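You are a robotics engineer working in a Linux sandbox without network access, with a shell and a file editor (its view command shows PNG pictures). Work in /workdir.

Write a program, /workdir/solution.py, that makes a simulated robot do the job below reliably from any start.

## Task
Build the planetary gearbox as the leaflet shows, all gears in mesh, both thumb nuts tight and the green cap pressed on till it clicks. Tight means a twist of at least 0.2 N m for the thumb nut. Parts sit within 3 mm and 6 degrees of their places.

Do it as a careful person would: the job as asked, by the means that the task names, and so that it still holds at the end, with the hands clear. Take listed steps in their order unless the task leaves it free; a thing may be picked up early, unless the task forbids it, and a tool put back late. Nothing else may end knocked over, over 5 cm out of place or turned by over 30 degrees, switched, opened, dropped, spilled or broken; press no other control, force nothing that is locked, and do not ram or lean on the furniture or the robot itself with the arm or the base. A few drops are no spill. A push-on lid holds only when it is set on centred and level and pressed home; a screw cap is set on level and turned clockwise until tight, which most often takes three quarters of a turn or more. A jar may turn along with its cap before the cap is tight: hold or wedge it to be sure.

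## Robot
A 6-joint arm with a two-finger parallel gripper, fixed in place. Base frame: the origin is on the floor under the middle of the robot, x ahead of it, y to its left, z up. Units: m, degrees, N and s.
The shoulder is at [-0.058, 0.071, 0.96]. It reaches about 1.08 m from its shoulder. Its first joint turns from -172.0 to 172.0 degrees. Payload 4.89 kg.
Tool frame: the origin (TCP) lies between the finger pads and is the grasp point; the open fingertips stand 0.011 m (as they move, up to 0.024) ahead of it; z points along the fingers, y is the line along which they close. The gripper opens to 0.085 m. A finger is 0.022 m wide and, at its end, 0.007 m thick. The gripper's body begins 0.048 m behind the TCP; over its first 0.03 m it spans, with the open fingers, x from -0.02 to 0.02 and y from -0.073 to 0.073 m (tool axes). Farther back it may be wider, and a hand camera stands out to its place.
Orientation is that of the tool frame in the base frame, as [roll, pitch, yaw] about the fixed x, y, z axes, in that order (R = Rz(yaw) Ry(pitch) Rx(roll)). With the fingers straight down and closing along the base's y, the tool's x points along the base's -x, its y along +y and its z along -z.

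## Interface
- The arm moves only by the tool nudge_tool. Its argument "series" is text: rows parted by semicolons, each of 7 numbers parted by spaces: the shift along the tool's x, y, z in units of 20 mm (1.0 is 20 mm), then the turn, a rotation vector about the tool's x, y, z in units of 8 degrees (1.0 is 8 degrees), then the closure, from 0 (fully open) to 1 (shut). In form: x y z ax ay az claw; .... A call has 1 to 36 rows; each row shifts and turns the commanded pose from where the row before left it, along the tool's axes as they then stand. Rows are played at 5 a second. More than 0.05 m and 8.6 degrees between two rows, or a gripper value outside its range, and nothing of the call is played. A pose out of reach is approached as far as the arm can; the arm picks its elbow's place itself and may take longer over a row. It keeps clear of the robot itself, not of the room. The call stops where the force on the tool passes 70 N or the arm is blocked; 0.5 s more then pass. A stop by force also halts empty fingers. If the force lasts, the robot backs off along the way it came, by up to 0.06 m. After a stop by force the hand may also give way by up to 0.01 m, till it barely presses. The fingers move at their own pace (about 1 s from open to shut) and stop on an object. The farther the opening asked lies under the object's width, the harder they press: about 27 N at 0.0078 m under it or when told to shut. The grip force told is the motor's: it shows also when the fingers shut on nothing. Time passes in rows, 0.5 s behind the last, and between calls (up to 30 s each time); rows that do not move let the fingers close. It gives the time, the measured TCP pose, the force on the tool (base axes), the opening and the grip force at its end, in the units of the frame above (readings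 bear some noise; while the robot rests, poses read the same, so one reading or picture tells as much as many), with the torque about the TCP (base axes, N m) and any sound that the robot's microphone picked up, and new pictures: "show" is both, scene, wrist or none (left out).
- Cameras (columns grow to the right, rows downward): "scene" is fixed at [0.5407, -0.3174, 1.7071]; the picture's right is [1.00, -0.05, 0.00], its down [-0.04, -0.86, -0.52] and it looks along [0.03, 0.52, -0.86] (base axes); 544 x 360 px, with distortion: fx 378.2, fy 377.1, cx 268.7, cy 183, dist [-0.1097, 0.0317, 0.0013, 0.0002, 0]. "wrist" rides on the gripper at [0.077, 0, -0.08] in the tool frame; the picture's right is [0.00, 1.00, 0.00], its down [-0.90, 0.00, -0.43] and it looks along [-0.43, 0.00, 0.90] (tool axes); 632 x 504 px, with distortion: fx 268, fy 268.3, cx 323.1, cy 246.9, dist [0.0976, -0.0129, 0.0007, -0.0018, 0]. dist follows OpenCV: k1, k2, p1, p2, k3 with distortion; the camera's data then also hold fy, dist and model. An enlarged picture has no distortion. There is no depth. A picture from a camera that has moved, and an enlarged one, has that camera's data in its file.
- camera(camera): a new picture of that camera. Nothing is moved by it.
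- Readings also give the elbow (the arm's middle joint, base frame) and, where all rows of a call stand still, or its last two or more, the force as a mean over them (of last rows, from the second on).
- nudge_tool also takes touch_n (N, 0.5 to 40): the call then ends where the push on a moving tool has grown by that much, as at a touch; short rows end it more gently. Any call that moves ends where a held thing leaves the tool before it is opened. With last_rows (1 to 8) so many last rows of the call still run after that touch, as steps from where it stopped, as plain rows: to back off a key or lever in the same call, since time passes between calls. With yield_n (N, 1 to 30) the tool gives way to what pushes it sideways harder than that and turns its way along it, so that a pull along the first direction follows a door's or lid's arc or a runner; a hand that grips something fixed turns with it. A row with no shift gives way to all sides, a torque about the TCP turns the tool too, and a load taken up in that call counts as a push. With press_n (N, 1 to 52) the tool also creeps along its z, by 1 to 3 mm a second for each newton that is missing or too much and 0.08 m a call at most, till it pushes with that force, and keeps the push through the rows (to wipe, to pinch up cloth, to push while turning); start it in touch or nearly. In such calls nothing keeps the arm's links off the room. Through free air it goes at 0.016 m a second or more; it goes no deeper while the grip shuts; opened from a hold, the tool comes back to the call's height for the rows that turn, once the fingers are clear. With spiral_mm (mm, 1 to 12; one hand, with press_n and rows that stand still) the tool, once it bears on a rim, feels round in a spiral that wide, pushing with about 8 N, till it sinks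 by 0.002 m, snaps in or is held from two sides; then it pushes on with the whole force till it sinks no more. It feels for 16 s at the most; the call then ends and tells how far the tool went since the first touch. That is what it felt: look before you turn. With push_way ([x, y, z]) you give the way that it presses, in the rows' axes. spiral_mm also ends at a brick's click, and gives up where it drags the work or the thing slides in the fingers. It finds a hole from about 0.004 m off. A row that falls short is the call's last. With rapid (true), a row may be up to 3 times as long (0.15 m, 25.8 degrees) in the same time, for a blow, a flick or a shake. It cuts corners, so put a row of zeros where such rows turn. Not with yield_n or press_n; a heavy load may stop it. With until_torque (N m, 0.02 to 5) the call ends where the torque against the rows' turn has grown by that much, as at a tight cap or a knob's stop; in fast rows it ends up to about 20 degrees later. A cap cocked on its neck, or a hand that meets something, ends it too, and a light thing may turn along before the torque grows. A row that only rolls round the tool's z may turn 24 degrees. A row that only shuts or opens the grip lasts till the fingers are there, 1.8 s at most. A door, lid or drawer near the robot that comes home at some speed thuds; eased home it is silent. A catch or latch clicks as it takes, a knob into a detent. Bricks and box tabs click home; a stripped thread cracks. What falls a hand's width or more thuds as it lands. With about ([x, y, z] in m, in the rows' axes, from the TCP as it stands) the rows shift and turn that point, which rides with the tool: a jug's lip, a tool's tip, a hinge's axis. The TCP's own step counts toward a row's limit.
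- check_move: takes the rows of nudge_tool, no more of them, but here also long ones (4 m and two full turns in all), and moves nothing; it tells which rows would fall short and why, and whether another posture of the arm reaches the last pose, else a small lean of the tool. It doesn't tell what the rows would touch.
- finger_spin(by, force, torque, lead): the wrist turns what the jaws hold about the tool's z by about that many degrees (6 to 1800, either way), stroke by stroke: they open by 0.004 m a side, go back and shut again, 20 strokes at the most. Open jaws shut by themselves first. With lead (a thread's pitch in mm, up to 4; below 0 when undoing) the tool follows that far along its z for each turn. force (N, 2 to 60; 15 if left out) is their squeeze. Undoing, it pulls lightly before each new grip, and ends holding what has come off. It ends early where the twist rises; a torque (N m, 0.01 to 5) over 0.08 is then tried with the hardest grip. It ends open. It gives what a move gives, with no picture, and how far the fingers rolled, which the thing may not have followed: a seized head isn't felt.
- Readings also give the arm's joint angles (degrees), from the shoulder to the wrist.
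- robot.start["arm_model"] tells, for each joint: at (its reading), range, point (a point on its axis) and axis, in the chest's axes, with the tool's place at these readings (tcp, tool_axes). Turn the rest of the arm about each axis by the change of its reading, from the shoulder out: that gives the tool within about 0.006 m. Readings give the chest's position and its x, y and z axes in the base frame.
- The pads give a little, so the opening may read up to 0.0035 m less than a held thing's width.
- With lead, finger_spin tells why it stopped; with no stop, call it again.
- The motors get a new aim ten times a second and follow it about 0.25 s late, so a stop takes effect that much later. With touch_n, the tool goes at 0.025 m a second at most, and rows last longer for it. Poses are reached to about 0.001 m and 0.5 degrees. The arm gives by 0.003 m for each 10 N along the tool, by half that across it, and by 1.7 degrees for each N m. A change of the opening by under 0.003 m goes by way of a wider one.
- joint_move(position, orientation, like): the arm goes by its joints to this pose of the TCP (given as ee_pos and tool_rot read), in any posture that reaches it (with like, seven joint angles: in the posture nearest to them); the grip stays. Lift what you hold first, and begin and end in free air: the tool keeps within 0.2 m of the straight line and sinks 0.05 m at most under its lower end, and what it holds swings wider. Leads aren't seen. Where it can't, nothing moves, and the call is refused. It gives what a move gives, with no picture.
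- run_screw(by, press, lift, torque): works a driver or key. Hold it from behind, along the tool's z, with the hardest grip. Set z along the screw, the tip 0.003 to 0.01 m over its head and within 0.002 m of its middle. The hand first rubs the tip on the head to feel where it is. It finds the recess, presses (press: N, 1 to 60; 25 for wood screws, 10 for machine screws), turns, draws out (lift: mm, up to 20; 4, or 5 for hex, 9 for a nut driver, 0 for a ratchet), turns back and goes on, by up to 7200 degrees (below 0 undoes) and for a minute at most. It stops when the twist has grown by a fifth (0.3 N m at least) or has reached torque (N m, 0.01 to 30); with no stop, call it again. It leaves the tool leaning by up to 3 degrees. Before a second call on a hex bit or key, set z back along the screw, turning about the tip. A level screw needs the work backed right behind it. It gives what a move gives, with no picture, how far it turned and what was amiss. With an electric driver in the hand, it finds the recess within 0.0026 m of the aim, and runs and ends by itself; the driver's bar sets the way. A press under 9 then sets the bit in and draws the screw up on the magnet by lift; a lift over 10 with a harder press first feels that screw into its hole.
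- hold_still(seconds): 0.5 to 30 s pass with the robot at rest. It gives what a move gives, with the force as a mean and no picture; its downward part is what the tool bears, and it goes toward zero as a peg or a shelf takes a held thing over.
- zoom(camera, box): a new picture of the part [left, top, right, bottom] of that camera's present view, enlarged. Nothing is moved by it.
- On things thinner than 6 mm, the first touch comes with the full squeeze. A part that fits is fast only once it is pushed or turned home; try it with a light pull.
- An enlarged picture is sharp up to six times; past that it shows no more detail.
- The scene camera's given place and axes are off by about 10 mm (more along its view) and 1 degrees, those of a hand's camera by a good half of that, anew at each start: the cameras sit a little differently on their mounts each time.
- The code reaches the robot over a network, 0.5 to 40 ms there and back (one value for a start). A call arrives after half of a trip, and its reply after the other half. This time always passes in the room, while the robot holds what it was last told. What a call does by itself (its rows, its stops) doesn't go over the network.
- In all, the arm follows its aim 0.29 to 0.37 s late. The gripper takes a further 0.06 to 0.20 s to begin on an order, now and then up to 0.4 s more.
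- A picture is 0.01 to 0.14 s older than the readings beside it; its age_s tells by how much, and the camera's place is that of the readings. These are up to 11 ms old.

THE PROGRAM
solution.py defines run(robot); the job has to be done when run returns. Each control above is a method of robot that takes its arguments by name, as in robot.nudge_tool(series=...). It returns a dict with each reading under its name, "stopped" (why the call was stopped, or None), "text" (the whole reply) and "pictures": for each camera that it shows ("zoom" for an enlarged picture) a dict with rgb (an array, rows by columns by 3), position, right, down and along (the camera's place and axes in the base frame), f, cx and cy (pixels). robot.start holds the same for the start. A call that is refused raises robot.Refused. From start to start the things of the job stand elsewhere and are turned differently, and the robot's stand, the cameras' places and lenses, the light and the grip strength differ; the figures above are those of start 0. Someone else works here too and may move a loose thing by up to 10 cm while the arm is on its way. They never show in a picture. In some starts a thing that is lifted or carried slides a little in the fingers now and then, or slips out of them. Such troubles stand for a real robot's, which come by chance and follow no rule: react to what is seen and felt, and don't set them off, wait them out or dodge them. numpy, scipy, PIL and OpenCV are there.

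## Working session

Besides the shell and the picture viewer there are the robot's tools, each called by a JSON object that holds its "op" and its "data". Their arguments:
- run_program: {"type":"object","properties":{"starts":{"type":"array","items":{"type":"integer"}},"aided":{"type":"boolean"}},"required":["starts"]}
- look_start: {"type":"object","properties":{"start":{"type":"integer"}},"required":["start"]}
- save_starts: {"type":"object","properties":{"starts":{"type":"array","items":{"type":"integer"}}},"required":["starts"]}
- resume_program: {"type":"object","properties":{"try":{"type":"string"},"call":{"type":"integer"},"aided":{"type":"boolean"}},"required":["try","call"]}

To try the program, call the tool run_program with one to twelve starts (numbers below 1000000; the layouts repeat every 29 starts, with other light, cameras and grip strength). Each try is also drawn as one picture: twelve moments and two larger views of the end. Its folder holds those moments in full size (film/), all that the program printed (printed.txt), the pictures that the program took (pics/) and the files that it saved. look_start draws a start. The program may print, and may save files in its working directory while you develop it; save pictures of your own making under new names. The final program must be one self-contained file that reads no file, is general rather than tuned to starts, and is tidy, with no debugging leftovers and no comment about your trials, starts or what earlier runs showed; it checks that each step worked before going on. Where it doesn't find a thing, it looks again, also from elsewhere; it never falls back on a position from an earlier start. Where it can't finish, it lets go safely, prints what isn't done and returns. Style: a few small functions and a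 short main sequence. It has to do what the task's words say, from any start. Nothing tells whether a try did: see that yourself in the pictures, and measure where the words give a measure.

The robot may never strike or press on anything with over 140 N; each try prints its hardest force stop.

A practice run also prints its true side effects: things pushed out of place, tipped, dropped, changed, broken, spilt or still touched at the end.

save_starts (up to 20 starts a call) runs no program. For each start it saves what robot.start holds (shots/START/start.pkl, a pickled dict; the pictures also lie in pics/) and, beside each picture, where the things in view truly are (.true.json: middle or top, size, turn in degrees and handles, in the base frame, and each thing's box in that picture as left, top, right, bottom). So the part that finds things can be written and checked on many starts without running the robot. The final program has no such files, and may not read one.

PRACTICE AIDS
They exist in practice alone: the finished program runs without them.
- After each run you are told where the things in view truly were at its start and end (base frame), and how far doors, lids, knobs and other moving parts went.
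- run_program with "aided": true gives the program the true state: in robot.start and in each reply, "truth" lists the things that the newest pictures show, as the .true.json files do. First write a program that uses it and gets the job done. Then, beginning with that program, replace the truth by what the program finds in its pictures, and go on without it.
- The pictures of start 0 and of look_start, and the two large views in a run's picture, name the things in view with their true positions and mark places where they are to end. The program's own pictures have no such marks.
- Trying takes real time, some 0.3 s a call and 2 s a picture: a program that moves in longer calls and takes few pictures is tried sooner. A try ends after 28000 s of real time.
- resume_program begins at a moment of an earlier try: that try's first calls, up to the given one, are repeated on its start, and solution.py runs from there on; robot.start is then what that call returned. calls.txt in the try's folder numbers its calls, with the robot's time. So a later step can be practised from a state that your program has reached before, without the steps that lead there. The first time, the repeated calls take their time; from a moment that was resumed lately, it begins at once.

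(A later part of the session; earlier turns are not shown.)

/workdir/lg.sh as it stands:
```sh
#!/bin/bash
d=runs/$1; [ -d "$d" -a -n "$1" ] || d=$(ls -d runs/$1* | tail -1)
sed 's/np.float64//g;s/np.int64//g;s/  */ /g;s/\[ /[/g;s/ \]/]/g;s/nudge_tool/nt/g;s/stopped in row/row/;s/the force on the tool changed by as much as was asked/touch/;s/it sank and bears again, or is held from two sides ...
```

{"op": "run_program", "data": {"starts": [113,1,2,4,6,9,13,15], "aided": true}}

```text
start 113: the program ran to its end; ended at 1465 s after 656 calls; force stops 0; side effects: none; picture: runs/049_start113/film.png
truly, at the start (base frame, m): gearbox base middle [0.562, 0.127, 0.785], turned -118.0 degrees; planet carrier middle [0.405, 0.532, 0.758], turned -42.0 degrees; short spacer middle [0.581, 0.347, 0.745], turned -111.0 degrees; short spacer middle [0.378, 0.148, 0.745], turned 46.0 degrees; ring gear middle [0.501, 0.425, 0.749], turned -42.0 degrees; planet gear middle [0.38, 0.301, 0.754], turned -95.0 degrees; planet gear middle [0.658, 0.289, 0.75], turned 89.0 degrees; planet gear middle [0.327, 0.355, 0.754], turned 108.0 degrees; sun gear middle [0.387, 0.401, 0.758], turned -41.0 degrees; planet carrier middle [0.928, 0.002, 0.758], turned -45.0 degrees; long spacer middle [0.736, 0.03, 0.753], turned 164.0 degrees; long spacer middle [0.929, -0.101, 0.749], turned 139.0 degrees; ring gear middle [0.817, 0.093, 0.749], turned -45.0 degrees; planet gear middle [0.825, -0.241, 0.75], turned -107.0 degrees; planet gear middle [0.647, -0.115, 0.75], turned 24.0 degrees; planet gear middle [0.712, 0.181, 0.75], turned 132.0 degrees
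truly, at the end (base frame, m): gearbox base middle [0.563, 0.128, 0.785], turned -118.0 degrees; planet carrier middle [0.569, 0.123, 0.798], turned -125.0 degrees; ring gear middle [0.564, 0.127, 0.797], turned 62.0 degrees; planet gear middle [0.589, 0.113, 0.773], turned -131.0 degrees; planet gear middle [0.537, 0.112, 0.773], turned 80.0 degrees; planet gear middle [0.327, 0.355, 0.754], turned 108.0 degrees; sun gear middle [0.387, 0.401, 0.758], turned -41.0 degrees; planet carrier middle [0.569, 0.124, 0.769], turned -119.0 degrees; ring gear middle [0.563, 0.128, 0.768], turned 62.0 degrees; planet gear middle [0.825, -0.241, 0.75], turned -107.0 degrees; planet gear middle [0.647, -0.115, 0.75], turned 24.0 degrees; planet gear middle [0.562, 0.157, 0.773], turned 78.0 degrees; sun gear middle [0.563, 0.128, 0.777], turned 0.0 degrees; hand crank middle [0.254, 0.412, 0.759], turned 56.0 degrees; thumb nut middle [0.612, 0.325, 0.747], turned 40.0 degrees; thumb nut middle [0.73, -0.11, 0.751], turned -128.0 degrees
Trying again: the short spacer is no longer where it was
Trying again: the part is stuck
Trying again: dropped
Trying again: the part is stuck
Trying again: dropped
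Trying again: stopped in row 8: the held thing left the tool; the commanded pose is now the measured one
Trying again: stopped in row 11: the held thing left the tool; the commanded pose is now the measured one
Trying again: the long spacer has to be taken hold of anew
Trying again: dropped
Trying again: dropped
Trying again: dropped
done

start 1: the program ran to its end; ended at 1262 s after 452 calls; force stops 0; side effects: none; picture: runs/049_start1/film.png
truly, at the start (base frame, m): gearbox base middle [0.674, 0.381, 0.785], turned 86.0 degrees; planet carrier middle [0.708, 0.725, 0.758], turned -90.0 degrees; short spacer middle [0.47, 0.404, 0.745], turned -96.0 degrees; short spacer middle [0.487, 0.66, 0.749], turned -68.0 degrees; ring gear middle [0.693, 0.582, 0.749], turned -90.0 degrees; planet gear middle [0.541, 0.417, 0.75], turned 103.0 degrees; planet gear middle [0.567, 0.514, 0.754], turned 86.0 degrees; planet gear middle [0.571, 0.677, 0.754], turned -104.0 degrees; sun gear middle [0.42, 0.712, 0.754], turned 166.0 degrees; planet carrier middle [0.601, -0.15, 0.754], turned 172.0 degrees; long spacer middle [0.773, 0.37, 0.749], turned -10.0 degrees; long spacer middle [0.465, 0.278, 0.749], turned 103.0 degrees; ring gear middle [0.688, 0.134, 0.749], turned -90.0 degrees; planet gear middle [0.499, 0.032, 0.754], turned -24.0 degrees; planet gear middle [0.649, 0.009, 0.754], turned -107.0 degrees; planet gear middle [0.592, 0.134, 0.754], turned -147.0 degrees
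truly, at the end (base frame, m): gearbox base middle [0.673, 0.381, 0.785], turned 86.0 degrees; planet carrier middle [0.67, 0.387, 0.769], turned 25.0 degrees; ring gear middle [0.674, 0.381, 0.768], turned -94.0 degrees; planet gear middle [0.657, 0.356, 0.773], turned 102.0 degrees; planet gear middle [0.703, 0.378, 0.773], turned 44.0 degrees; planet gear middle [0.571, 0.677, 0.754], turned -104.0 degrees; sun gear middle [0.673, 0.38, 0.777], turned 145.0 degrees; planet carrier middle [0.669, 0.374, 0.798], turned 146.0 degrees; long spacer middle [0.669, 0.311, 0.783], turned -16.0 degrees; long spacer middle [0.677, 0.451, 0.783], turned 155.0 degrees; ring gear middle [0.673, 0.38, 0.797], turned -93.0 degrees; planet gear middle [0.499, 0.032, 0.754], turned -24.0 degrees; planet gear middle [0.649, 0.009, 0.754], turned -107.0 degrees; planet gear middle [0.66, 0.408, 0.773], turned 163.0 degrees; sun gear middle [0.836, -0.041, 0.754], turned -120.0 degrees; hand crank middle [0.419, 0.533, 0.755], turned -92.0 degrees
Trying again: dropped
Trying again: dropped
Trying again: dropped
Trying again: dropped
Trying again: dropped
done

start 2: the program ran to its end; ended at 1180 s after 511 calls; force stops 0; side effects: none; picture: runs/049_start2/film.png
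truly, at the start (base frame, m): gearbox base middle [0.597, 0.24, 0.785], turned -53.0 degrees; planet carrier middle [0.377, 0.553, 0.758], turned -45.0 degrees; short spacer middle [0.499, 0.168, 0.745], turned -17.0 degrees; short spacer middle [0.273, 0.244, 0.745], turned -72.0 degrees; ring gear middle [0.467, 0.442, 0.749], turned -45.0 degrees; planet gear middle [0.424, 0.179, 0.75], turned -9.0 degrees; planet gear middle [0.419, 0.289, 0.754], turned -129.0 degrees; planet gear middle [0.325, 0.305, 0.754], turned 98.0 degrees; sun gear middle [0.298, 0.482, 0.758], turned -45.0 degrees; planet carrier middle [0.952, -0.027, 0.754], turned -50.0 degrees; long spacer middle [0.69, 0.098, 0.753], turned 130.0 degrees; long spacer middle [0.648, 0.391, 0.749], turned -167.0 degrees; ring gear middle [0.781, 0.128, 0.749], turned -45.0 degrees; planet gear middle [0.49, 0.082, 0.75], turned 140.0 degrees; planet gear middle [0.691, -0.036, 0.754], turned 71.0 degrees; planet gear middle [0.668, -0.134, 0.75], turned -153.0 degrees
truly, at the end (base frame, m): gearbox base middle [0.597, 0.24, 0.785], turned -53.0 degrees; planet carrier middle [0.604, 0.244, 0.769], turned -57.0 degrees; short spacer middle [0.639, 0.184, 0.757], turned -17.0 degrees; short spacer middle [0.555, 0.296, 0.757], turned -96.0 degrees; ring gear middle [0.597, 0.24, 0.797], turned -53.0 degrees; planet gear middle [0.571, 0.254, 0.773], turned -31.0 degrees; planet gear middle [0.599, 0.21, 0.773], turned 149.0 degrees; planet gear middle [0.325, 0.305, 0.754], turned 98.0 degrees; sun gear middle [0.298, 0.482, 0.758], turned -45.0 degrees; planet carrier middle [0.604, 0.243, 0.798], turned -67.0 degrees; long spacer middle [0.555, 0.296, 0.783], turned 146.0 degrees; long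 spacer middle [0.639, 0.184, 0.783], turned -171.0 degrees; ring gear middle [0.597, 0.24, 0.768], turned -53.0 degrees; planet gear middle [0.622, 0.256, 0.773], turned 179.0 degrees; planet gear middle [0.691, -0.036, 0.754], turned 71.0 degrees; planet gear middle [0.668, -0.134, 0.75], turned -153.0 degrees
Trying again: dropped
Trying again: dropped
Trying again: dropped
Trying again: the part is stuck
Trying again: dropped
Trying again: the part is stuck
Trying again: dropped
done

start 4: the program ran to its end; ended at 1833 s after 504 calls; force stops 0; side effects: none; picture: runs/049_start4/film.png
truly, at the start (base frame, m): gearbox base middle [0.41, 0.212, 0.785], turned 159.0 degrees; planet carrier middle [0.268, 0.599, 0.758], turned -45.0 degrees; short spacer middle [0.407, 0.036, 0.745], turned -127.0 degrees; short spacer middle [0.225, 0.463, 0.749], turned -43.0 degrees; ring gear middle [0.36, 0.488, 0.749], turned -45.0 degrees; planet gear middle [0.58, 0.353, 0.75], turned 129.0 degrees; planet gear middle [0.486, 0.373, 0.75], turned -98.0 degrees; planet gear middle [0.109, 0.345, 0.75], turned 153.0 degrees; sun gear middle [0.208, 0.416, 0.758], turned -104.0 degrees; planet carrier middle [0.902, 0.151, 0.754], turned 31.0 degrees; long spacer middle [0.496, 0.085, 0.753], turned -86.0 degrees; long spacer middle [0.679, -0.088, 0.753], turned 125.0 degrees; ring gear middle [0.675, 0.163, 0.749], turned -45.0 degrees; planet gear middle [0.654, -0.022, 0.754], turned -107.0 degrees; planet gear middle [0.476, -0.02, 0.75], turned 163.0 degrees; planet gear middle [0.539, 0.031, 0.754], turned -38.0 degrees
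truly, at the end (base frame, m): gearbox base middle [0.41, 0.212, 0.785], turned 159.0 degrees; planet carrier middle [0.415, 0.206, 0.769], turned -140.0 degrees; short spacer middle [0.475, 0.187, 0.757], turned -166.0 degrees; ring gear middle [0.41, 0.212, 0.797], turned -21.0 degrees; planet gear middle [0.38, 0.207, 0.773], turned 115.0 degrees; planet gear middle [0.42, 0.24, 0.773], turned -66.0 degrees; planet gear middle [0.109, 0.345, 0.75], turned 153.0 degrees; sun gear middle [0.208, 0.416, 0.758], turned -104.0 degrees; planet carrier middle [0.402, 0.211, 0.798], turned 96.0 degrees; long spacer middle [0.475, 0.187, 0.783], turned -61.0 degrees; ring gear middle [0.41, 0.212, 0.768], turned 159.0 degrees; planet gear middle [0.654, -0.022, 0.754], turned -108.0 degrees; planet gear middle [0.476, -0.02, 0.75], turned 163.0 degrees; planet gear middle [0.429, 0.189, 0.773], turned -66.0 degrees; sun gear middle [0.41, 0.212, 0.777], turned 157.0 degrees; hand crank middle [0.253, 0.306, 0.759], turned -42.0 degrees
Trying again: dropped
Trying again: dropped
Trying again: stopped in row 7: the held thing left the tool; the commanded pose is now the measured one
Trying again: the sun has to be taken hold of anew
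Trying again: dropped
Trying again: dropped
Trying again: dropped
done

start 6: the program ran to its end; ended at 1296 s after 567 calls; force stops 0; side effects: none; picture: runs/049_start6/film.png
truly, at the start (base frame, m): gearbox base middle [0.585, 0.317, 0.785], turned -45.0 degrees; planet carrier middle [0.376, 0.624, 0.758], turned -45.0 degrees; short spacer middle [0.374, 0.261, 0.745], turned 179.0 degrees; short spacer middle [0.726, 0.382, 0.745], turned 26.0 degrees; ring gear middle [0.467, 0.513, 0.749], turned -45.0 degrees; planet gear middle [0.316, 0.558, 0.754], turned 176.0 degrees; planet gear middle [0.644, 0.442, 0.75], turned 106.0 degrees; planet gear middle [0.413, 0.412, 0.754], turned 144.0 degrees; sun gear middle [0.254, 0.53, 0.758], turned 71.0 degrees; planet carrier middle [0.854, 0.151, 0.758], turned -162.0 degrees; long spacer middle [0.411, 0.28, 0.749], turned -71.0 degrees; long spacer middle [0.403, 0.219, 0.749], turned -44.0 degrees; ring gear middle [0.759, 0.025, 0.749], turned -83.0 degrees; planet gear middle [0.493, 0.221, 0.75], turned 52.0 degrees; planet gear middle [0.655, -0.061, 0.75], turned -145.0 degrees; planet gear middle [0.456, 0.175, 0.75], turned -7.0 degrees
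truly, at the end (base frame, m): gearbox base middle [0.583, 0.315, 0.785], turned -44.0 degrees; planet carrier middle [0.591, 0.316, 0.798], turned -90.0 degrees; ring gear middle [0.583, 0.315, 0.768], turned -44.0 degrees; planet gear middle [0.316, 0.558, 0.754], turned 176.0 degrees; planet gear middle [0.586, 0.285, 0.773], turned 112.0 degrees; planet gear middle [0.413, 0.412, 0.754], turned 144.0 degrees; sun gear middle [0.254, 0.531, 0.758], turned 71.0 degrees; planet carrier middle [0.583, 0.308, 0.769], turned -175.0 degrees; long spacer middle [0.633, 0.267, 0.783], turned -40.0 degrees; ring gear middle [0.583, 0.315, 0.797], turned 136.0 degrees; planet gear middle [0.556, 0.328, 0.773], turned -7.0 degrees; planet gear middle [0.655, -0.061, 0.75], turned -145.0 degrees; planet gear middle [0.608, 0.332, 0.773], turned -6.0 degrees; sun gear middle [0.583, 0.316, 0.777], turned -150.0 degrees; hand crank middle [0.299, 0.382, 0.759], turned 95.0 degrees; thumb nut middle [0.18, 0.431, 0.747], turned -172.0 degrees
Trying again: dropped
Trying again: the fingers did not get hold of the ring
Trying again: dropped
Trying again: dropped
Trying again: dropped
Trying again: dropped
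Trying again: the ring does not go home
done

start 9: the program ran to its end; ended at 1692 s after 634 calls; force stops 0; side effects: none; picture: runs/049_start9/film.png
truly, at the start (base frame, m): gearbox base middle [0.656, 0.246, 0.785], turned -45.0 degrees; planet carrier middle [0.452, 0.314, 0.758], turned -138.0 degrees; short spacer middle [0.325, 0.282, 0.745], turned 141.0 degrees; short spacer middle [0.64, 0.587, 0.745], turned 90.0 degrees; ring gear middle [0.538, 0.442, 0.749], turned -45.0 degrees; planet gear middle [0.568, 0.169, 0.75], turned 135.0 degrees; planet gear middle [0.488, 0.15, 0.75], turned 135.0 degrees; planet gear middle [0.259, 0.48, 0.75], turned 54.0 degrees; sun gear middle [0.41, 0.484, 0.758], turned 64.0 degrees; planet carrier middle [1.06, 0.003, 0.754], turned 33.0 degrees; long spacer middle [0.605, 0.116, 0.749], turned 138.0 degrees; long spacer middle [0.768, -0.051, 0.753], turned -157.0 degrees; ring gear middle [0.832, 0.132, 0.749], turned -33.0 degrees; planet gear middle [0.534, 0.218, 0.75], turned 21.0 degrees; planet gear middle [0.706, 0.346, 0.75], turned -59.0 degrees; planet gear middle [0.847, -0.087, 0.754], turned -122.0 degrees
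truly, at the end (base frame, m): gearbox base middle [0.655, 0.245, 0.785], turned -45.0 degrees; planet carrier middle [0.659, 0.251, 0.769], turned -36.0 degrees; ring gear middle [0.655, 0.246, 0.797], turned 135.0 degrees; planet gear middle [0.672, 0.269, 0.773], turned 159.0 degrees; planet gear middle [0.488, 0.15, 0.75], turned 135.0 degrees; planet gear middle [0.259, 0.48, 0.75], turned 54.0 degrees; sun gear middle [0.41, 0.484, 0.758], turned 64.0 degrees; planet carrier middle [0.648, 0.242, 0.798], turned 115.0 degrees; ring gear middle [0.655, 0.245, 0.768], turned 135.0 degrees; planet gear middle [0.625, 0.248, 0.773], turned 9.0 degrees; planet gear middle [0.667, 0.218, 0.773], turned -171.0 degrees; planet gear middle [0.847, -0.087, 0.754], turned -122.0 degrees; sun gear middle [0.655, 0.245, 0.777], turned 55.0 degrees; hand crank middle [0.358, 0.381, 0.759], turned -89.0 degrees; thumb nut middle [0.523, 0.102, 0.747], turned 36.0 degrees; thumb nut middle [0.845, 0.004, 0.751], turned 1.0 degrees
Trying again: the short spacer has to be taken hold of anew
Trying again: dropped
Trying again: dropped
Trying again: the part is stuck
Trying again: the fingers did not get hold of the ring
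Trying again: the ring has to be taken hold of anew
Trying again: the carrier has to be taken hold of anew
Trying again: dropped
Trying again: the part is stuck
Trying again: dropped
Trying again: dropped
Trying again: the fingers did not get hold of the ring
Trying again: the ring does not go home
done

start 13: the program ran to its end; ended at 2863 s after 951 calls; force stops 0; side effects: none; picture: runs/049_start13/film.png
truly, at the start (base frame, m): gearbox base middle [0.628, 0.194, 0.785], turned -48.0 degrees; planet carrier middle [0.417, 0.527, 0.758], turned 71.0 degrees; short spacer middle [0.492, 0.021, 0.745], turned 32.0 degrees; short spacer middle [0.349, 0.46, 0.749], turned -50.0 degrees; ring gear middle [0.503, 0.407, 0.749], turned -45.0 degrees; planet gear middle [0.55, 0.544, 0.75], turned 165.0 degrees; planet gear middle [0.478, 0.109, 0.75], turned -101.0 degrees; planet gear middle [0.366, 0.271, 0.754], turned 16.0 degrees; sun gear middle [0.236, 0.437, 0.754], turned 120.0 degrees; planet carrier middle [0.737, -0.084, 0.758], turned 1.0 degrees; long spacer middle [0.753, 0.305, 0.749], turned -98.0 degrees; long spacer middle [0.551, -0.003, 0.749], turned -41.0 degrees; ring gear middle [0.817, 0.093, 0.749], turned -45.0 degrees; planet gear middle [0.582, 0.065, 0.75], turned 62.0 degrees; planet gear middle [0.948, 0.178, 0.75], turned 129.0 degrees; planet gear middle [0.643, -0.124, 0.75], turned 37.0 degrees
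truly, at the end (base frame, m): gearbox base middle [0.656, 0.181, 0.785], turned -43.0 degrees; planet carrier middle [0.648, 0.184, 0.798], turned 75.0 degrees; short spacer middle [0.707, 0.133, 0.757], turned 75.0 degrees; ring gear middle [0.656, 0.181, 0.768], turned 137.0 degrees; planet gear middle [0.664, 0.153, 0.773], turned -145.0 degrees; planet gear middle [0.676, 0.203, 0.773], turned 33.0 degrees; sun gear middle [0.236, 0.437, 0.754], turned 120.0 degrees; planet carrier middle [0.648, 0.183, 0.769], turned 76.0 degrees; long spacer middle [0.707, 0.134, 0.783], turned -88.0 degrees; long spacer middle [0.605, 0.229, 0.783], turned -2.0 degrees; ring gear middle [0.733, 0.116, 0.757], turned 33.0 degrees; planet gear middle [0.627, 0.188, 0.773], turned 63.0 degrees; planet gear middle [0.948, 0.178, 0.75], turned 129.0 degrees; planet gear middle [0.643, -0.124, 0.75], turned 37.0 degrees; sun gear middle [0.656, 0.181, 0.777], turned 14.0 degrees; hand crank middle [0.276, 0.265, 0.755], turned 132.0 degrees
Trying again: the short spacer is no longer where it was
Trying again: dropped
Trying again: dropped
Trying again: the part is stuck
Trying again: dropped
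Trying again: the fingers did not get hold of the ring
Trying again: the part is stuck
Trying again: the part is stuck
Trying again: dropped
Trying again: the part is stuck
Trying again: dropped
Trying again: the part is stuck
Trying again: the ring does not sit well between the fingers
Trying again: the part is stuck
Trying again: the ring does not sit well between the fingers
Trying again: the part is stuck
Trying again: the ring does not sit well between the fingers
Trying again: the part is stuck
FAILED Hopeless('a step keeps failing')

start 15: the program ran to its end; ended at 1190 s after 484 calls; force stops 0; side effects: none; picture: runs/049_start15/film.png
truly, at the start (base frame, m): gearbox base middle [0.645, 0.241, 0.785], turned -47.0 degrees; planet carrier middle [0.427, 0.521, 0.758], turned -123.0 degrees; short spacer middle [0.484, 0.145, 0.745], turned -129.0 degrees; short spacer middle [0.612, 0.082, 0.745], turned 69.0 degrees; ring gear middle [0.529, 0.44, 0.749], turned -42.0 degrees; planet gear middle [0.311, 0.378, 0.754], turned -168.0 degrees; planet gear middle [0.753, 0.322, 0.75], turned 117.0 degrees; planet gear middle [0.542, 0.174, 0.75], turned -15.0 degrees; sun gear middle [0.608, 0.628, 0.754], turned 114.0 degrees; planet carrier middle [0.956, 0.041, 0.758], turned -155.0 degrees; long spacer middle [0.556, 0.089, 0.749], turned 171.0 degrees; long spacer middle [0.781, -0.035, 0.753], turned -2.0 degrees; ring gear middle [0.841, 0.121, 0.749], turned -47.0 degrees; planet gear middle [0.918, -0.038, 0.754], turned 76.0 degrees; planet gear middle [1.089, 0.139, 0.75], turned -75.0 degrees; planet gear middle [0.829, 0.0, 0.754], turned -47.0 degrees
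truly, at the end (base frame, m): gearbox base middle [0.645, 0.24, 0.785], turned -47.0 degrees; planet carrier middle [0.651, 0.245, 0.769], turned -49.0 degrees; ring gear middle [0.645, 0.241, 0.797], turned -47.0 degrees; planet gear middle [0.311, 0.378, 0.754], turned -168.0 degrees; planet gear middle [0.65, 0.211, 0.773], turned 32.0 degrees; planet gear middle [0.617, 0.251, 0.773], turned -28.0 degrees; sun gear middle [0.645, 0.241, 0.777], turned 122.0 degrees; planet carrier middle [0.651, 0.244, 0.798], turned -62.0 degrees; long spacer middle [0.693, 0.189, 0.783], turned -166.0 degrees; ring gear middle [0.645, 0.24, 0.768], turned 133.0 degrees; planet gear middle [0.918, -0.038, 0.754], turned 76.0 degrees; planet gear middle [1.089, 0.139, 0.75], turned -75.0 degrees; planet gear middle [0.668, 0.26, 0.773], turned 0.0 degrees; sun gear middle [1.07, 0.064, 0.754], turned -149.0 degrees; hand crank middle [0.434, 0.358, 0.759], turned -141.0 degrees; thumb nut middle [0.333, 0.303, 0.751], turned 162.0 degrees
Trying again: dropped
Trying again: dropped
Trying again: dropped
Trying again: dropped
Trying again: dropped
done
```

```bash
cd /workdir && cp x/final_v1.py solution.py && for s in 113 1 2 4 6 9 13 15; do echo "== $s"; ./lg.sh 049_start$s | grep -E "=== step (3|4|11|12) " | cut -c1-100; done; ./lg.sh 049_start4 | grep -E "DROPPED|examine ring|patch ring|known ring|twice" | cut -c1-150 | head -70
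```

```text
== 113
[338.6 c168] === step 3 ('ring', 0, 23) real 500.0 cpu 66.7
[637.4 c285] === step 4 ('planet', 90, 24) real 1096.47 cpu 228.99
[1069.4 c530] === step 11 ('ring', 0, 52) real 1961.46 cpu 335.8
[1460.6 c654] === step 12 ('planet', 90, 53) real 4757.19 cpu 977.05
== 1
[241.9 c108] === step 3 ('ring', 0, 23) real 346.8 cpu 51.47
[408.2 c159] === step 4 ('planet', 90, 24) real 743.17 cpu 134.36
[686.2 c324] === step 11 ('ring', 0, 52) real 1230.33 cpu 172.86
[1257.2 c450] === step 12 ('planet', 90, 53) real 4772.56 cpu 1050.0
== 2
[229.5 c110] === step 3 ('ring', 0, 23) real 340.87 cpu 51.26
[386.0 c177] === step 4 ('planet', 90, 24) real 793.06 cpu 172.5
[657.2 c340] === step 11 ('ring', 0, 52) real 1273.29 cpu 206.32
[1175.5 c509] === step 12 ('planet', 90, 53) real 5141.8 cpu 1182.5
== 4
[245.6 c110] === step 3 ('ring', 0, 23) real 367.48 cpu 52.35
[398.4 c167] === step 4 ('planet', 90, 24) real 624.69 cpu 100.18
[766.7 c371] === step 11 ('ring', 0, 52) real 1348.62 cpu 176.81
[1828.9 c502] === step 12 ('planet', 90, 53) real 7173.23 cpu 2490.36
== 6
[219.2 c110] === step 3 ('ring', 0, 23) real 328.54 cpu 51.66
[464.3 c209] === step 4 ('planet', 90, 24) real 851.47 cpu 190.01
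[728.7 c372] === step 11 ('ring', 0, 52) real 1365.94 cpu 222.21
[1291.6 c565] === step 12 ('planet', 90, 53) real 5119.33 cpu 956.9
== 9
[257.6 c123] === step 3 ('ring', 0, 23) real 380.22 cpu 56.03
[575.5 c240] === step 4 ('planet', 90, 24) real 1014.72 cpu 208.14
[857.3 c420] === step 11 ('ring', 0, 52) real 1443.05 cpu 249.2
[1688.1 c632] === step 12 ('planet', 90, 53) real 6828.29 cpu 1702.12
== 13
[244.6 c126] === step 3 ('ring', 0, 23) real 370.07 cpu 57.96
[491.9 c208] === step 4 ('planet', 90, 24) real 900.15 cpu 194.43
[741.2 c374] === step 11 ('ring', 0, 52) real 1353.76 cpu 224.1
== 15
[222.8 c110] === step 3 ('ring', 0, 23) real 342.09 cpu 50.9
[402.0 c197] === step 4 ('planet', 90, 24) real 866.92 cpu 186.26
[673.0 c360] === step 11 ('ring', 0, 52) real 1387.82 cpu 217.13
[1185.7 c482] === step 12 ('planet', 90, 53) real 5982.09 cpu 1664.1
[251.2 c114] examine ring [675.4 163.13 747.69] 0:0.82/151 11:0.52/26 9:0.50/21 14:0.49/16
[274.7 c122] ######## DROPPED ring [582.26 160.19 846.8] 125.83
[279.7 c126] examine ring [514.93 142.67 747.69] 8:0.83/153 8:0.82/153 8:0.82/153 9:0.43/-9
[294.7 c128] twice 8:0.84 8:0.84 8:0.84 8:0.84 8:0.34 9:0.29
[311.6 c136] ######## DROPPED ring [604.98 238.29 862.43] 124.33
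[316.6 c140] examine ring [533.47 221.19 747.69] 10:0.81/161 10:0.81/160 9:0.58/60 8:0.56/50
[331.1 c142] twice 10:0.77 10:0.77 10:0.77 10:0.77 10:0.77 10:0.77
[564.5 c268] twice 115:0.55 115:0.52 116:0.44 116:0.39 172:0.12 1:0.13
[564.5 c268] twice 115:0.55 114:0.22 119:0.19 116:0.51 116:0.54 111:0.22 111:0.25 106:0.29 108:0.28 111:0.26 117:0.19 117:0.32 119:0.35 116:0.23 110:0
[772.8 c376] examine ring [359.4 487.62 747.69] 0:0.85/163 13:0.37/-33 23:0.36/-40 23:0.32/-55
[795.6 c384] ######## DROPPED ring [280.25 352.33 849.9] 133.72
[804.2 c389] examine ring [346.68 329.97 747.69] 26:0.36/-37 18:0.32/-52 16:0.27/-73 30:0.24/-73
[826.2 c391] twice 21:0.30 8:0.36 12:0.28 27:0.19 30:0.23 3:0.22
[826.2 c391] twice 2:0.44 11:0.28 27:0.18 39:0.13 43:0.14 37:0.21 36:0.21 14:0.27 2:0.42 3:0.66 8:0.32 20:0.19 37:0.21 35:0.19 35:0.20 29:0.18 12:0.21
[842.4 c394] patch ring [440.25 423.57 773.43] 24.04 0.1
[842.4 c395] patch ring [473.69 257.79 819.95] 26.3 0.25
[842.4 c396] patch ring [340.36 332.71 751.07] 0.0 0.71
[842.4 c397] patch ring [308.41 346.41 750.03] 7.69 0.13
[842.4 c398] patch ring [336.36 243.01 771.97] 5.58 0.25
[842.4 c399] patch ring [170.67 186.81 765.84] 16.1 0.36
[842.4 c400] patch ring [399.66 218.4 769.84] 21.39 0.35
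[842.4 c400] known ring
[1006.4 c403] patch ring [798.1 189.3 773.67] 30.47 0.1
[1006.4 c404] patch ring [606.41 221.15 749.92] 5.19 0.15
[1006.4 c405] patch ring [416.68 415.39 773.83] 35.0 0.2
[1006.4 c406] patch ring [426.96 224.76 816.44] 27.62 0.34
[1006.4 c407] patch ring [458.26 129.29 763.99] 38.21 0.15
[1108.3 c410] patch ring [808.91 19.52 748.74] 8.45 0.13
[1132.3 c415] patch ring [547.33 183.16 787.13] 30.17 0.13
[1132.3 c416] patch ring [477.87 178.01 748.97] 5.88 0.22
[1132.3 c417] patch ring [490.35 72.24 776.26] 32.8 0.08
[1132.3 c418] patch ring [352.62 312.52 781.59] 23.35 0.33
[1132.3 c419] patch ring [290.31 55.5 765.53] 27.39 0.17
[1132.3 c420] patch ring [250.28 42.78 751.7] 8.51 0.37
[1132.3 c421] patch ring [406.59 205.14 780.31] 9.19 0.42
[1296.0 c424] patch ring [564.2 485.74 742.19] 0.0 0.0
[1296.0 c425] patch ring [500.11 567.08 742.19] 0.0 0.0
[1296.0 c426] patch ring [460.56 508.98 788.19] 37.96 0.16
[1296.0 c427] patch ring [449.89 368.72 764.6] 20.77 0.36
[1296.0 c428] patch ring [427.81 243.74 750.39] 0.0 0.28
[1296.0 c429] patch ring [309.7 342.13 760.99] 14.38 0.15
[1296.0 c430] patch ring [368.54 228.37 770.98] 15.84 0.25
[1296.0 c431] patch ring [159.43 178.26 765.37] 15.41 0.42
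[1296.0 c432] patch ring [405.81 214.54 784.18] 7.22 0.36
[1456.7 c435] patch ring [145.08 346.96 772.96] 20.82 0.11
[1456.7 c436] patch ring [18.23 225.89 776.] 36.07 0.36
[1476.6 c439] patch ring [484.58 602.99 787.75] 35.22 0.18
[1490.8 c442] patch ring [422.36 527.37 755.78] 16.41 0.13
[1490.8 c443] patch ring [435.1 373.24 748.6] 12.05 0.27
[1490.8 c444] patch ring [439.97 250.42 778.85] 11.67 0.34
[1490.8 c445] patch ring [343.1 346.72 749.08] 9.05 0.29
[1490.8 c446] patch ring [340.79 332.42 750.36] 0.0 0.78
[1490.8 c447] patch ring [308.96 294.28 754.67] 9.68 0.31
[1490.8 c448] patch ring [375.19 230.29 755.97] 14.59 0.28
[1490.8 c449] patch ring [407.23 221.65 780.02] 8.58 0.42
[1490.8 c449] known ring 0.79[341 332 750]
[1667.3 c451] examine ring [340.66 332.27 747.69] 19:0.36/-36 22:0.27/-61 39:0.24/-70 0:0.25/-80
[1686.9 c453] twice 9:0.37 18:0.24 40:0.16 7:0.42 30:0.25 23:0.20
[1686.9 c453] twice 3:0.85 3:0.85 7:0.36 20:0.19 37:0.21 34:0.20 34:0.21 29:0.20 8:0.26 13:0.18 27:0.15 36:0.14 39:0.17 32:0.17 18:0.17 9:0.23 6:0.20 
[1714.7 c461] ######## DROPPED ring [477.55 297.63 854.63] 88.21
[1719.6 c466] examine ring [407.15 300.5 747.69] 7:0.86/191 7:0.86/191 7:0.86/190 7:0.86/190
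[1741.0 c468] twice 7:0.88 7:0.88 7:0.88 7:0.88 7:0.88 1:0.46
[1762.8 c476] ######## DROPPED ring [420.18 381.15 851.68] 105.31
[1769.8 c481] examine ring [438.8 314.24 747.69] 6:0.84/174 6:0.84/174 6:0.84/173 6:0.84/173
[1791.8 c483] twice 6:0.84 6:0.84 6:0.84 6:0.84 6:0.84 9:0.45
```

```bash
cd /workdir && ./lg.sh 049_start13 | awk '/DROPPED/{n++} n>=5' | cut -c1-150 | head -75; sed -n '/^def draw_out/,/^def measure_hold/p' src/h_take.py
```

```text
[1941.5 c691] ######## DROPPED ring [791.05 112.71 848.9] 111.46
[1941.5 c691] TROUBLE dropped
[1941.5 c691] LOST ring [748.78 136.49 847.85]
[1944.4 c693] base [1.91 -0.16 0. 0. 0. -0.59] 0.68
[1944.4 c694] seen ring [0.37 -0.28 6.18 -1.97 -3.81 -0.09] 0.84
[1946.7 c696] seen ring [0.39 -0.57 5.94 -1.99 -3.87 -0.1] 0.86
[1950.9 c699] ! nt row 11: touch None [-0.1, 0.1, 0.8]
[1953.6 c699] EAR [0.24 -1.43 19.14 -0.2 0. -0.05] [-0.1, 0.1, 0.8]
[1955.5 c701] seen ring [0.52 -0.23 5.4 -1.36 -3.9 -0.02] 0.8
[1959.4 c704] ! nt row 12: touch None [0.2, 0.2, 1.5]
[1962.2 c704] EAR [-0.63 -0.11 18.24 0.2 0. 0.05] [0.2, 0.2, 1.5]
[1964.0 c706] seen ring [0.23 -0.43 0.12 0.3 0.93 0.06] 0.83
[1967.2 c708] examine ring [748.75 136.46 752.46] 0:0.82/110 5:0.55/29 5:0.36/-28 17:0.33/-36
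[1999.3 c710] twice 0:0.76 0:0.76 0:0.76 14:0.32 21:0.29 10:0.30
[1999.3 c710] grips 15 [24. 32. 46. 55. 31. 43. 52. 62. 40. 49. 37. 45. 45. 45.]
[2005.5 c712] second look [0.03 0.03 0.05 0.08 -0.21 -0.01] 0.77 grip [70. 0. 1.5 0. 0. 180.] tilt 0.04 z 12.39
[2011.2 c715] gripped 19.9 22.1 [-0.3, 0.4, -0.1] err [0.5 0.52 0.46 0. 0. -0.13]
[2012.2 c717] drawing 11.56 1.2 0.88 [-1.1, -0.4, -0.4]
[2013.6 c719] drawing 21.96 2.18 0.87 [-0.5, -1.8, -3.3]
[2014.9 c721] drawing 34.76 16.5 0.7 [-0.1, -0.5, -2.7]
[2019.4 c724] TROUBLE the part is stuck
[2022.1 c726] base [-0.11 -0.2 0. 0. 0. -0.] 0.74
[2022.1 c727] seen ring [0.26 -0.11 0.25 -0.2 0.05 0.14] 0.81
[2025.0 c729] examine ring [730.22 128.98 762.46] 0:0.80/133 7:0.56/40 7:0.55/36 12:0.47/7
[2057.1 c731] twice 0:0.72 0:0.72 0:0.72 7:0.45 9:0.40 9:0.38
[2057.1 c731] grips 28 [107. 106. 41. 113. 45. 111. 44. 103. 122. 47. 50. 50. 123. 49.]
[2063.6 c733] second look [-0.12 0.04 -0.22 -0.05 -0.33 -0.01] 0.79 grip [-0. -48.5 1.5 0. 0. 180.] tilt 0.09 z 12.18
[2068.4 c736] gripped 12.4 22.4 [-1.1, 0.1, 0.5] err [0.09 0.15 0.17 0. 0.1 -0.08]
[2069.5 c738] drawing 10.07 0.6 0.76 [-0.6, 0.6, -2.4]
[2070.8 c740] drawing 22.57 0.54 0.76 [0.6, -0.1, -3.1]
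[2072.2 c742] drawing 35.07 2.16 0.65 [-0.2, 1.5, -2.7]
[2073.6 c744] drawing 45.47 0.93 0.71 [-4.5, 4.2, -5.6]
[2073.6 c745] ! nt row 2: the held thing left the tool None [-0.9, 0.2, -0.4]
[2075.4 c746] drawing 60.37 2.34 0.66 [-0.9, 0.2, -0.4]
[2076.6 c748] drawing 69.57 3.12 0.68 [-0.3, -0.1, -0.1]
[2078.0 c750] drawing 79.57 4.47 0.65 [-0.6, 0.5, -0.5]
[2079.3 c752] drawing 92.77 5.5 0.63 [-0.1, -0.1, -0.2]
[2082.9 c754] hold [4.44 1.75 1.46] [1.22 -33.74 2.35] 0.32 5.6
[2082.9 c754] TROUBLE the ring does not sit well between the fingers
[2082.9 c754] LOST ring [651.3 185.82 845.19]
[2086.7 c756] base [2.69 0.49 0. 0. 0. 0.02] 0.74
[2086.7 c757] seen ring [0.47 -0.25 5.75 -1.92 -3.68 -0.34] 0.86
[2089.1 c759] seen ring [0.17 -0.22 5.56 -1.95 -3.58 -0.41] 0.86
[2093.4 c762] ! nt row 11: touch None [-0.6, -0.4, 1.6]
[2096.1 c762] EAR [-0.05 0.02 19.14 -0. 0.2 0.02] [-0.6, -0.4, 1.6]
[2098.0 c764] seen ring [0.76 -0.22 5.78 -1.4 -4.1 -0.32] 0.81
[2101.9 c767] ! nt row 11: touch None [0.1, 1.5, 0.7]
[2104.6 c767] EAR [0.67 -0.56 18.04 0.1 -0.2 0.02] [0.1, 1.5, 0.7]
[2106.4 c769] seen ring [-0.33 -0.24 0.08 0.44 0.49 -0.22] 0.84
[2109.6 c771] examine ring [651.29 185.78 792.46] 15:0.35/-43 19:0.24/-52 22:0.22/-54 10:0.23/-56
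[2141.7 c773] twice 14:0.24 18:0.19 22:0.15 11:0.16 28:0.24 39:0.15
[2141.7 c773] twice 18:0.19 20:0.17 5:0.23 15:0.21 25:0.22 26:0.24 33:0.21 33:0.19 28:0.19 25:0.15 35:0.13 40:0.16 37:0.14 29:0.12 16:0.16 4:0.15 14:0
[2158.2 c776] patch ring [779.96 412.42 761.47] 24.63 0.25
[2158.2 c777] patch ring [735.52 122.3 751.47] 0.0 0.81
[2158.2 c778] patch ring [640.87 20.05 775.36] 34.59 0.17
[2158.2 c779] patch ring [641.3 189.14 773.19] 26.43 0.44
[2158.2 c779] known ring 0.81[736 122 751]
[2240.7 c781] examine ring [735.52 122.3 752.46] 0:0.79/129 8:0.51/23 12:0.45/0 10:0.45/-1
[2270.6 c783] twice 0:0.74 0:0.74 7:0.46 5:0.40 7:0.40 12:0.34
[2270.6 c783] grips 11 [21. 97. 29. 50. 46. 32. 42. 107. 100. 56. 111.]
[2275.8 c785] second look [0.03 -0.05 -0.03 -0.15 -0.17 -0.04] 0.79 grip [70. 0. 1.5 0. 0. 180.] tilt 0.27 z 12.3
[2281.1 c788] gripped 20.1 21.6 [-0.9, 0.4, 0.5] err [0.52 0.08 0.14 -0.1 -0.1 -0.1]
[2282.2 c790] drawing 11.84 1.5 0.77 [-0.3, -0.3, -1.0]
[2283.5 c792] drawing 23.54 1.96 0.79 [-2.5, -0.3, -2.8]
[2284.7 c794] drawing 33.04 2.07 0.78 [-5.8, 0.4, -5.3]
[2286.0 c796] drawing 44.04 8.46 0.78 [-6.7, 0.6, -5.5]
[2291.5 c799] TROUBLE the part is stuck
[2294.2 c801] base [0.1 -0.15 0. 0. 0. -0.05] 0.74
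[2294.2 c802] seen ring [-0.03 -0.11 0.16 -0.16 -0.02 0.04] 0.8
[2297.0 c804] examine ring [735.87 121.38 752.46] 0:0.81/137 12:0.38/-28 19:0.38/-29 15:0.37/-34
[2329.1 c806] twice 0:0.74 6:0.46 17:0.25 14:0.32 7:0.39 14:0.31
[2329.1 c806] grips 20 [39. 113. 44. 121. 43. 103. 45. 48. 48. 49. 48. 53. 53. 55.]
[2334.9 c808] second look [-0.01 -0.01 -0.03 -0.06 -0.06 -0.01] 0.83 grip [-0. -48.5 1.5 0. 0. 180.] tilt 0.09 z 12.1
[2340.2 c811] gripped 12.5 22.7 [-0.4, 0.2, 0.1] err [-0.72 0.03 0.44 -0.1 -0.1 -0.17]
[2341.3 c813] drawing 11.54 0.43 0.76 [-0.2, -0.2, -2.4]
def draw_out(bench):
    """Lifts the held part off the gearbox, but leaves it there if more comes up with it."""
    arm, start = bench.arm, bench.arm.aim
    below = bench.last("ring") if bench.held.name in ("planet", "sun") else bench.base
    for hand in between(start, pose(z=bench.table + CLEAR_OF_SHAFT - bench.load(start)[:, 2].min()) @ start, 12):
        stopped = arm.move(hand, step=6, touch_n=12)
        T, support = refine([look_at(bench, below, 8)], below.shape, below.pose, FREE, 6)
        log(" drawing", arm.hand[2, 3] - start[2, 3], rise(below.shape, below.pose, T), support, arm.reply["ft_force"])
        if not arm.empty() and (stopped or support < 0.3 or rise(below.shape, below.pose, T) > 4):
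            arm.move(start, step=5, touch_n=8)
            release(bench)
            raise Trouble("the part is stuck")


def measure_hold(bench):
```

```bash
cd /workdir && for s in 113 1 2 4 6 9 13 15; do echo "== $s"; ./lg.sh 049_start$s | awk '/DROPPED/{d=1; printf "\nD%s ",$NF} /examine ring/&&d{printf "ex[%s %s] ",$(NF-3),$(NF-2)} /known ring/&&d{printf "K(%s %s %s) ",$5,$6,$7} /patch ring/&&d&&$NF>0.55{printf "P(%s %s %s) ",$(NF-2),$(NF-1),$NF} /second look/&&d{printf "z=%s",$NF; d=0}'; echo; done | cut -c1-220
```

```text
== 113

D53.3 ex[18:0.23/-47 26:0.21/-60] P(752.15] 12.43 0.89) K(0.78[501 425 744]) ex[12:0.84/180 12:0.84/180] z=12.03
D81.37 ex[11:0.87/196 11:0.87/196] z=10.64
D118.57 ex[0:0.36/-38 30:0.34/-47] z=10.98
D71.15 ex[30:0.84/184 30:0.84/184] z=30.19
D70.14 ex[31:0.22/-49 29:0.23/-56] P(758.8] 18.44 0.85) K(0.85[469 161 759]) ex[18:0.89/173 18:0.89/173] z=17.73
== 1

D107.28 ex[11:0.83/166 11:0.83/166] z=15.93
D66.37 ex[16:0.85/184 16:0.85/184] z=25.12
D109.12 ex[8:0.24/-61 0:0.25/-62] P(761.28] 12.73 0.81) P(761.52] 12.77 0.83) K(0.83[722 274 762]) ex[13:0.86/171 13:0.86/169] z=21.1
D117.6 ex[34:0.26/-47 25:0.24/-57] P(751.48] 0.0 0.86) K(0.86[591 271 751]) ex[0:0.85/162 14:0.38/-29] z=11.5
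D116.56 ex[38:0.43/-8 31:0.32/-55] z=35.65
== 2

D132.79 ex[36:0.29/-68 9:0.26/-74] z=9.48
D51.65 ex[9:0.87/184 9:0.87/183] z=16.73
D46.48 ex[31:0.90/200 31:0.90/200] z=31.14
D73.46 ex[43:0.91/214 32:0.38/-31] z=37.74
D41.91 ex[10:0.27/-49 9:0.25/-58] P(770.83] 30.75 0.88) K(0.88[580 311 771]) ex[31:0.90/195 31:0.70/110] z=29.48
== 4

D125.83 ex[8:0.83/153 8:0.82/153] z=19.9
D124.33 ex[10:0.81/161 10:0.81/160] z=17.19
D133.72 ex[26:0.36/-37 18:0.32/-52] P(751.07] 0.0 0.71) K(  ) P(750.36] 0.0 0.78) K(0.79[341 332 750]) ex[19:0.36/-36 22:0.27/-61] z=10.63
D88.21 ex[7:0.86/191 7:0.86/191] z=7.38
D105.31 ex[6:0.84/174 6:0.84/174] z=7.14
== 6

D86.78 ex[7:0.50/24 0:0.32/-45] z=12.07
D45.58 ex[8:0.82/147 8:0.82/147] z=16.94
D85.87 ex[17:0.82/171 17:0.82/171] z=22.47
D81.62 ex[31:0.50/21 20:0.49/18] z=23.96
D82.36 ex[6:0.25/-51 9:0.22/-59] P(747.42] 5.46 0.9) P(747.49] 5.63 0.9) K(0.90[511 225 747]) ex[5:0.86/172 5:0.86/172] z=6.7
== 9

D118.94 ex[10:0.80/160 10:0.80/160] z=10.52
D101.14 ex[0:0.80/144 18:0.51/22] z=11.56
D108.82 ex[0:0.36/-26 0:0.29/-51] K(0.73[657 355 749]) ex[0:0.34/-43 27:0.34/-48] z=11.0
D59.13 ex[25:0.87/193 25:0.87/192] z=24.19
D125.1 ex[22:0.12/-109 7:0.11/-110] P(763.93] 24.81 0.84) P(764.18] 25.12 0.88) K(0.88[587 276 764]) ex[25:0.86/181 25:0.86/181] z=24.0
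== 13

D36.36 ex[21:0.85/190 21:0.85/189] z=22.37
D90.03 ex[11:0.40/-20 11:0.39/-24] K(0.88[502 407 744]) ex[0:0.86/167 5:0.53/33] z=3.98
D70.88 ex[11:0.27/-47 17:0.27/-47] P(751.58] 0.0 0.81) K(0.81[719 139 752]) ex[0:0.83/133 0:0.46/3] z=11.93
D100.4 ex[11:0.34/-35 0:0.36/-37] P(751.19] 0.0 0.79) K(0.79[730 128 751]) ex[0:0.81/138 0:0.80/136] z=12.24
D111.46 ex[0:0.82/110 5:0.55/29] z=12.39
== 15

D67.63 ex[12:0.85/185 12:0.84/184] z=11.4
D98.41 ex[12:0.80/161 12:0.80/160] z=17.22
D60.81 ex[14:0.28/-46 7:0.27/-53] P(760.58] 17.45 0.86) P(760.38] 17.35 0.86) K(0.86[581 309 760]) ex[18:0.83/166 18:0.83/165] z=21.19
D52.51 ex[31:0.89/203 30:0.78/153] z=32.27
D102.35 ex[25:0.15/-72 0:0.17/-81] K(0.84[722 365 740]) ex[0:0.93/196 9:0.42/-14] z=0.09
```

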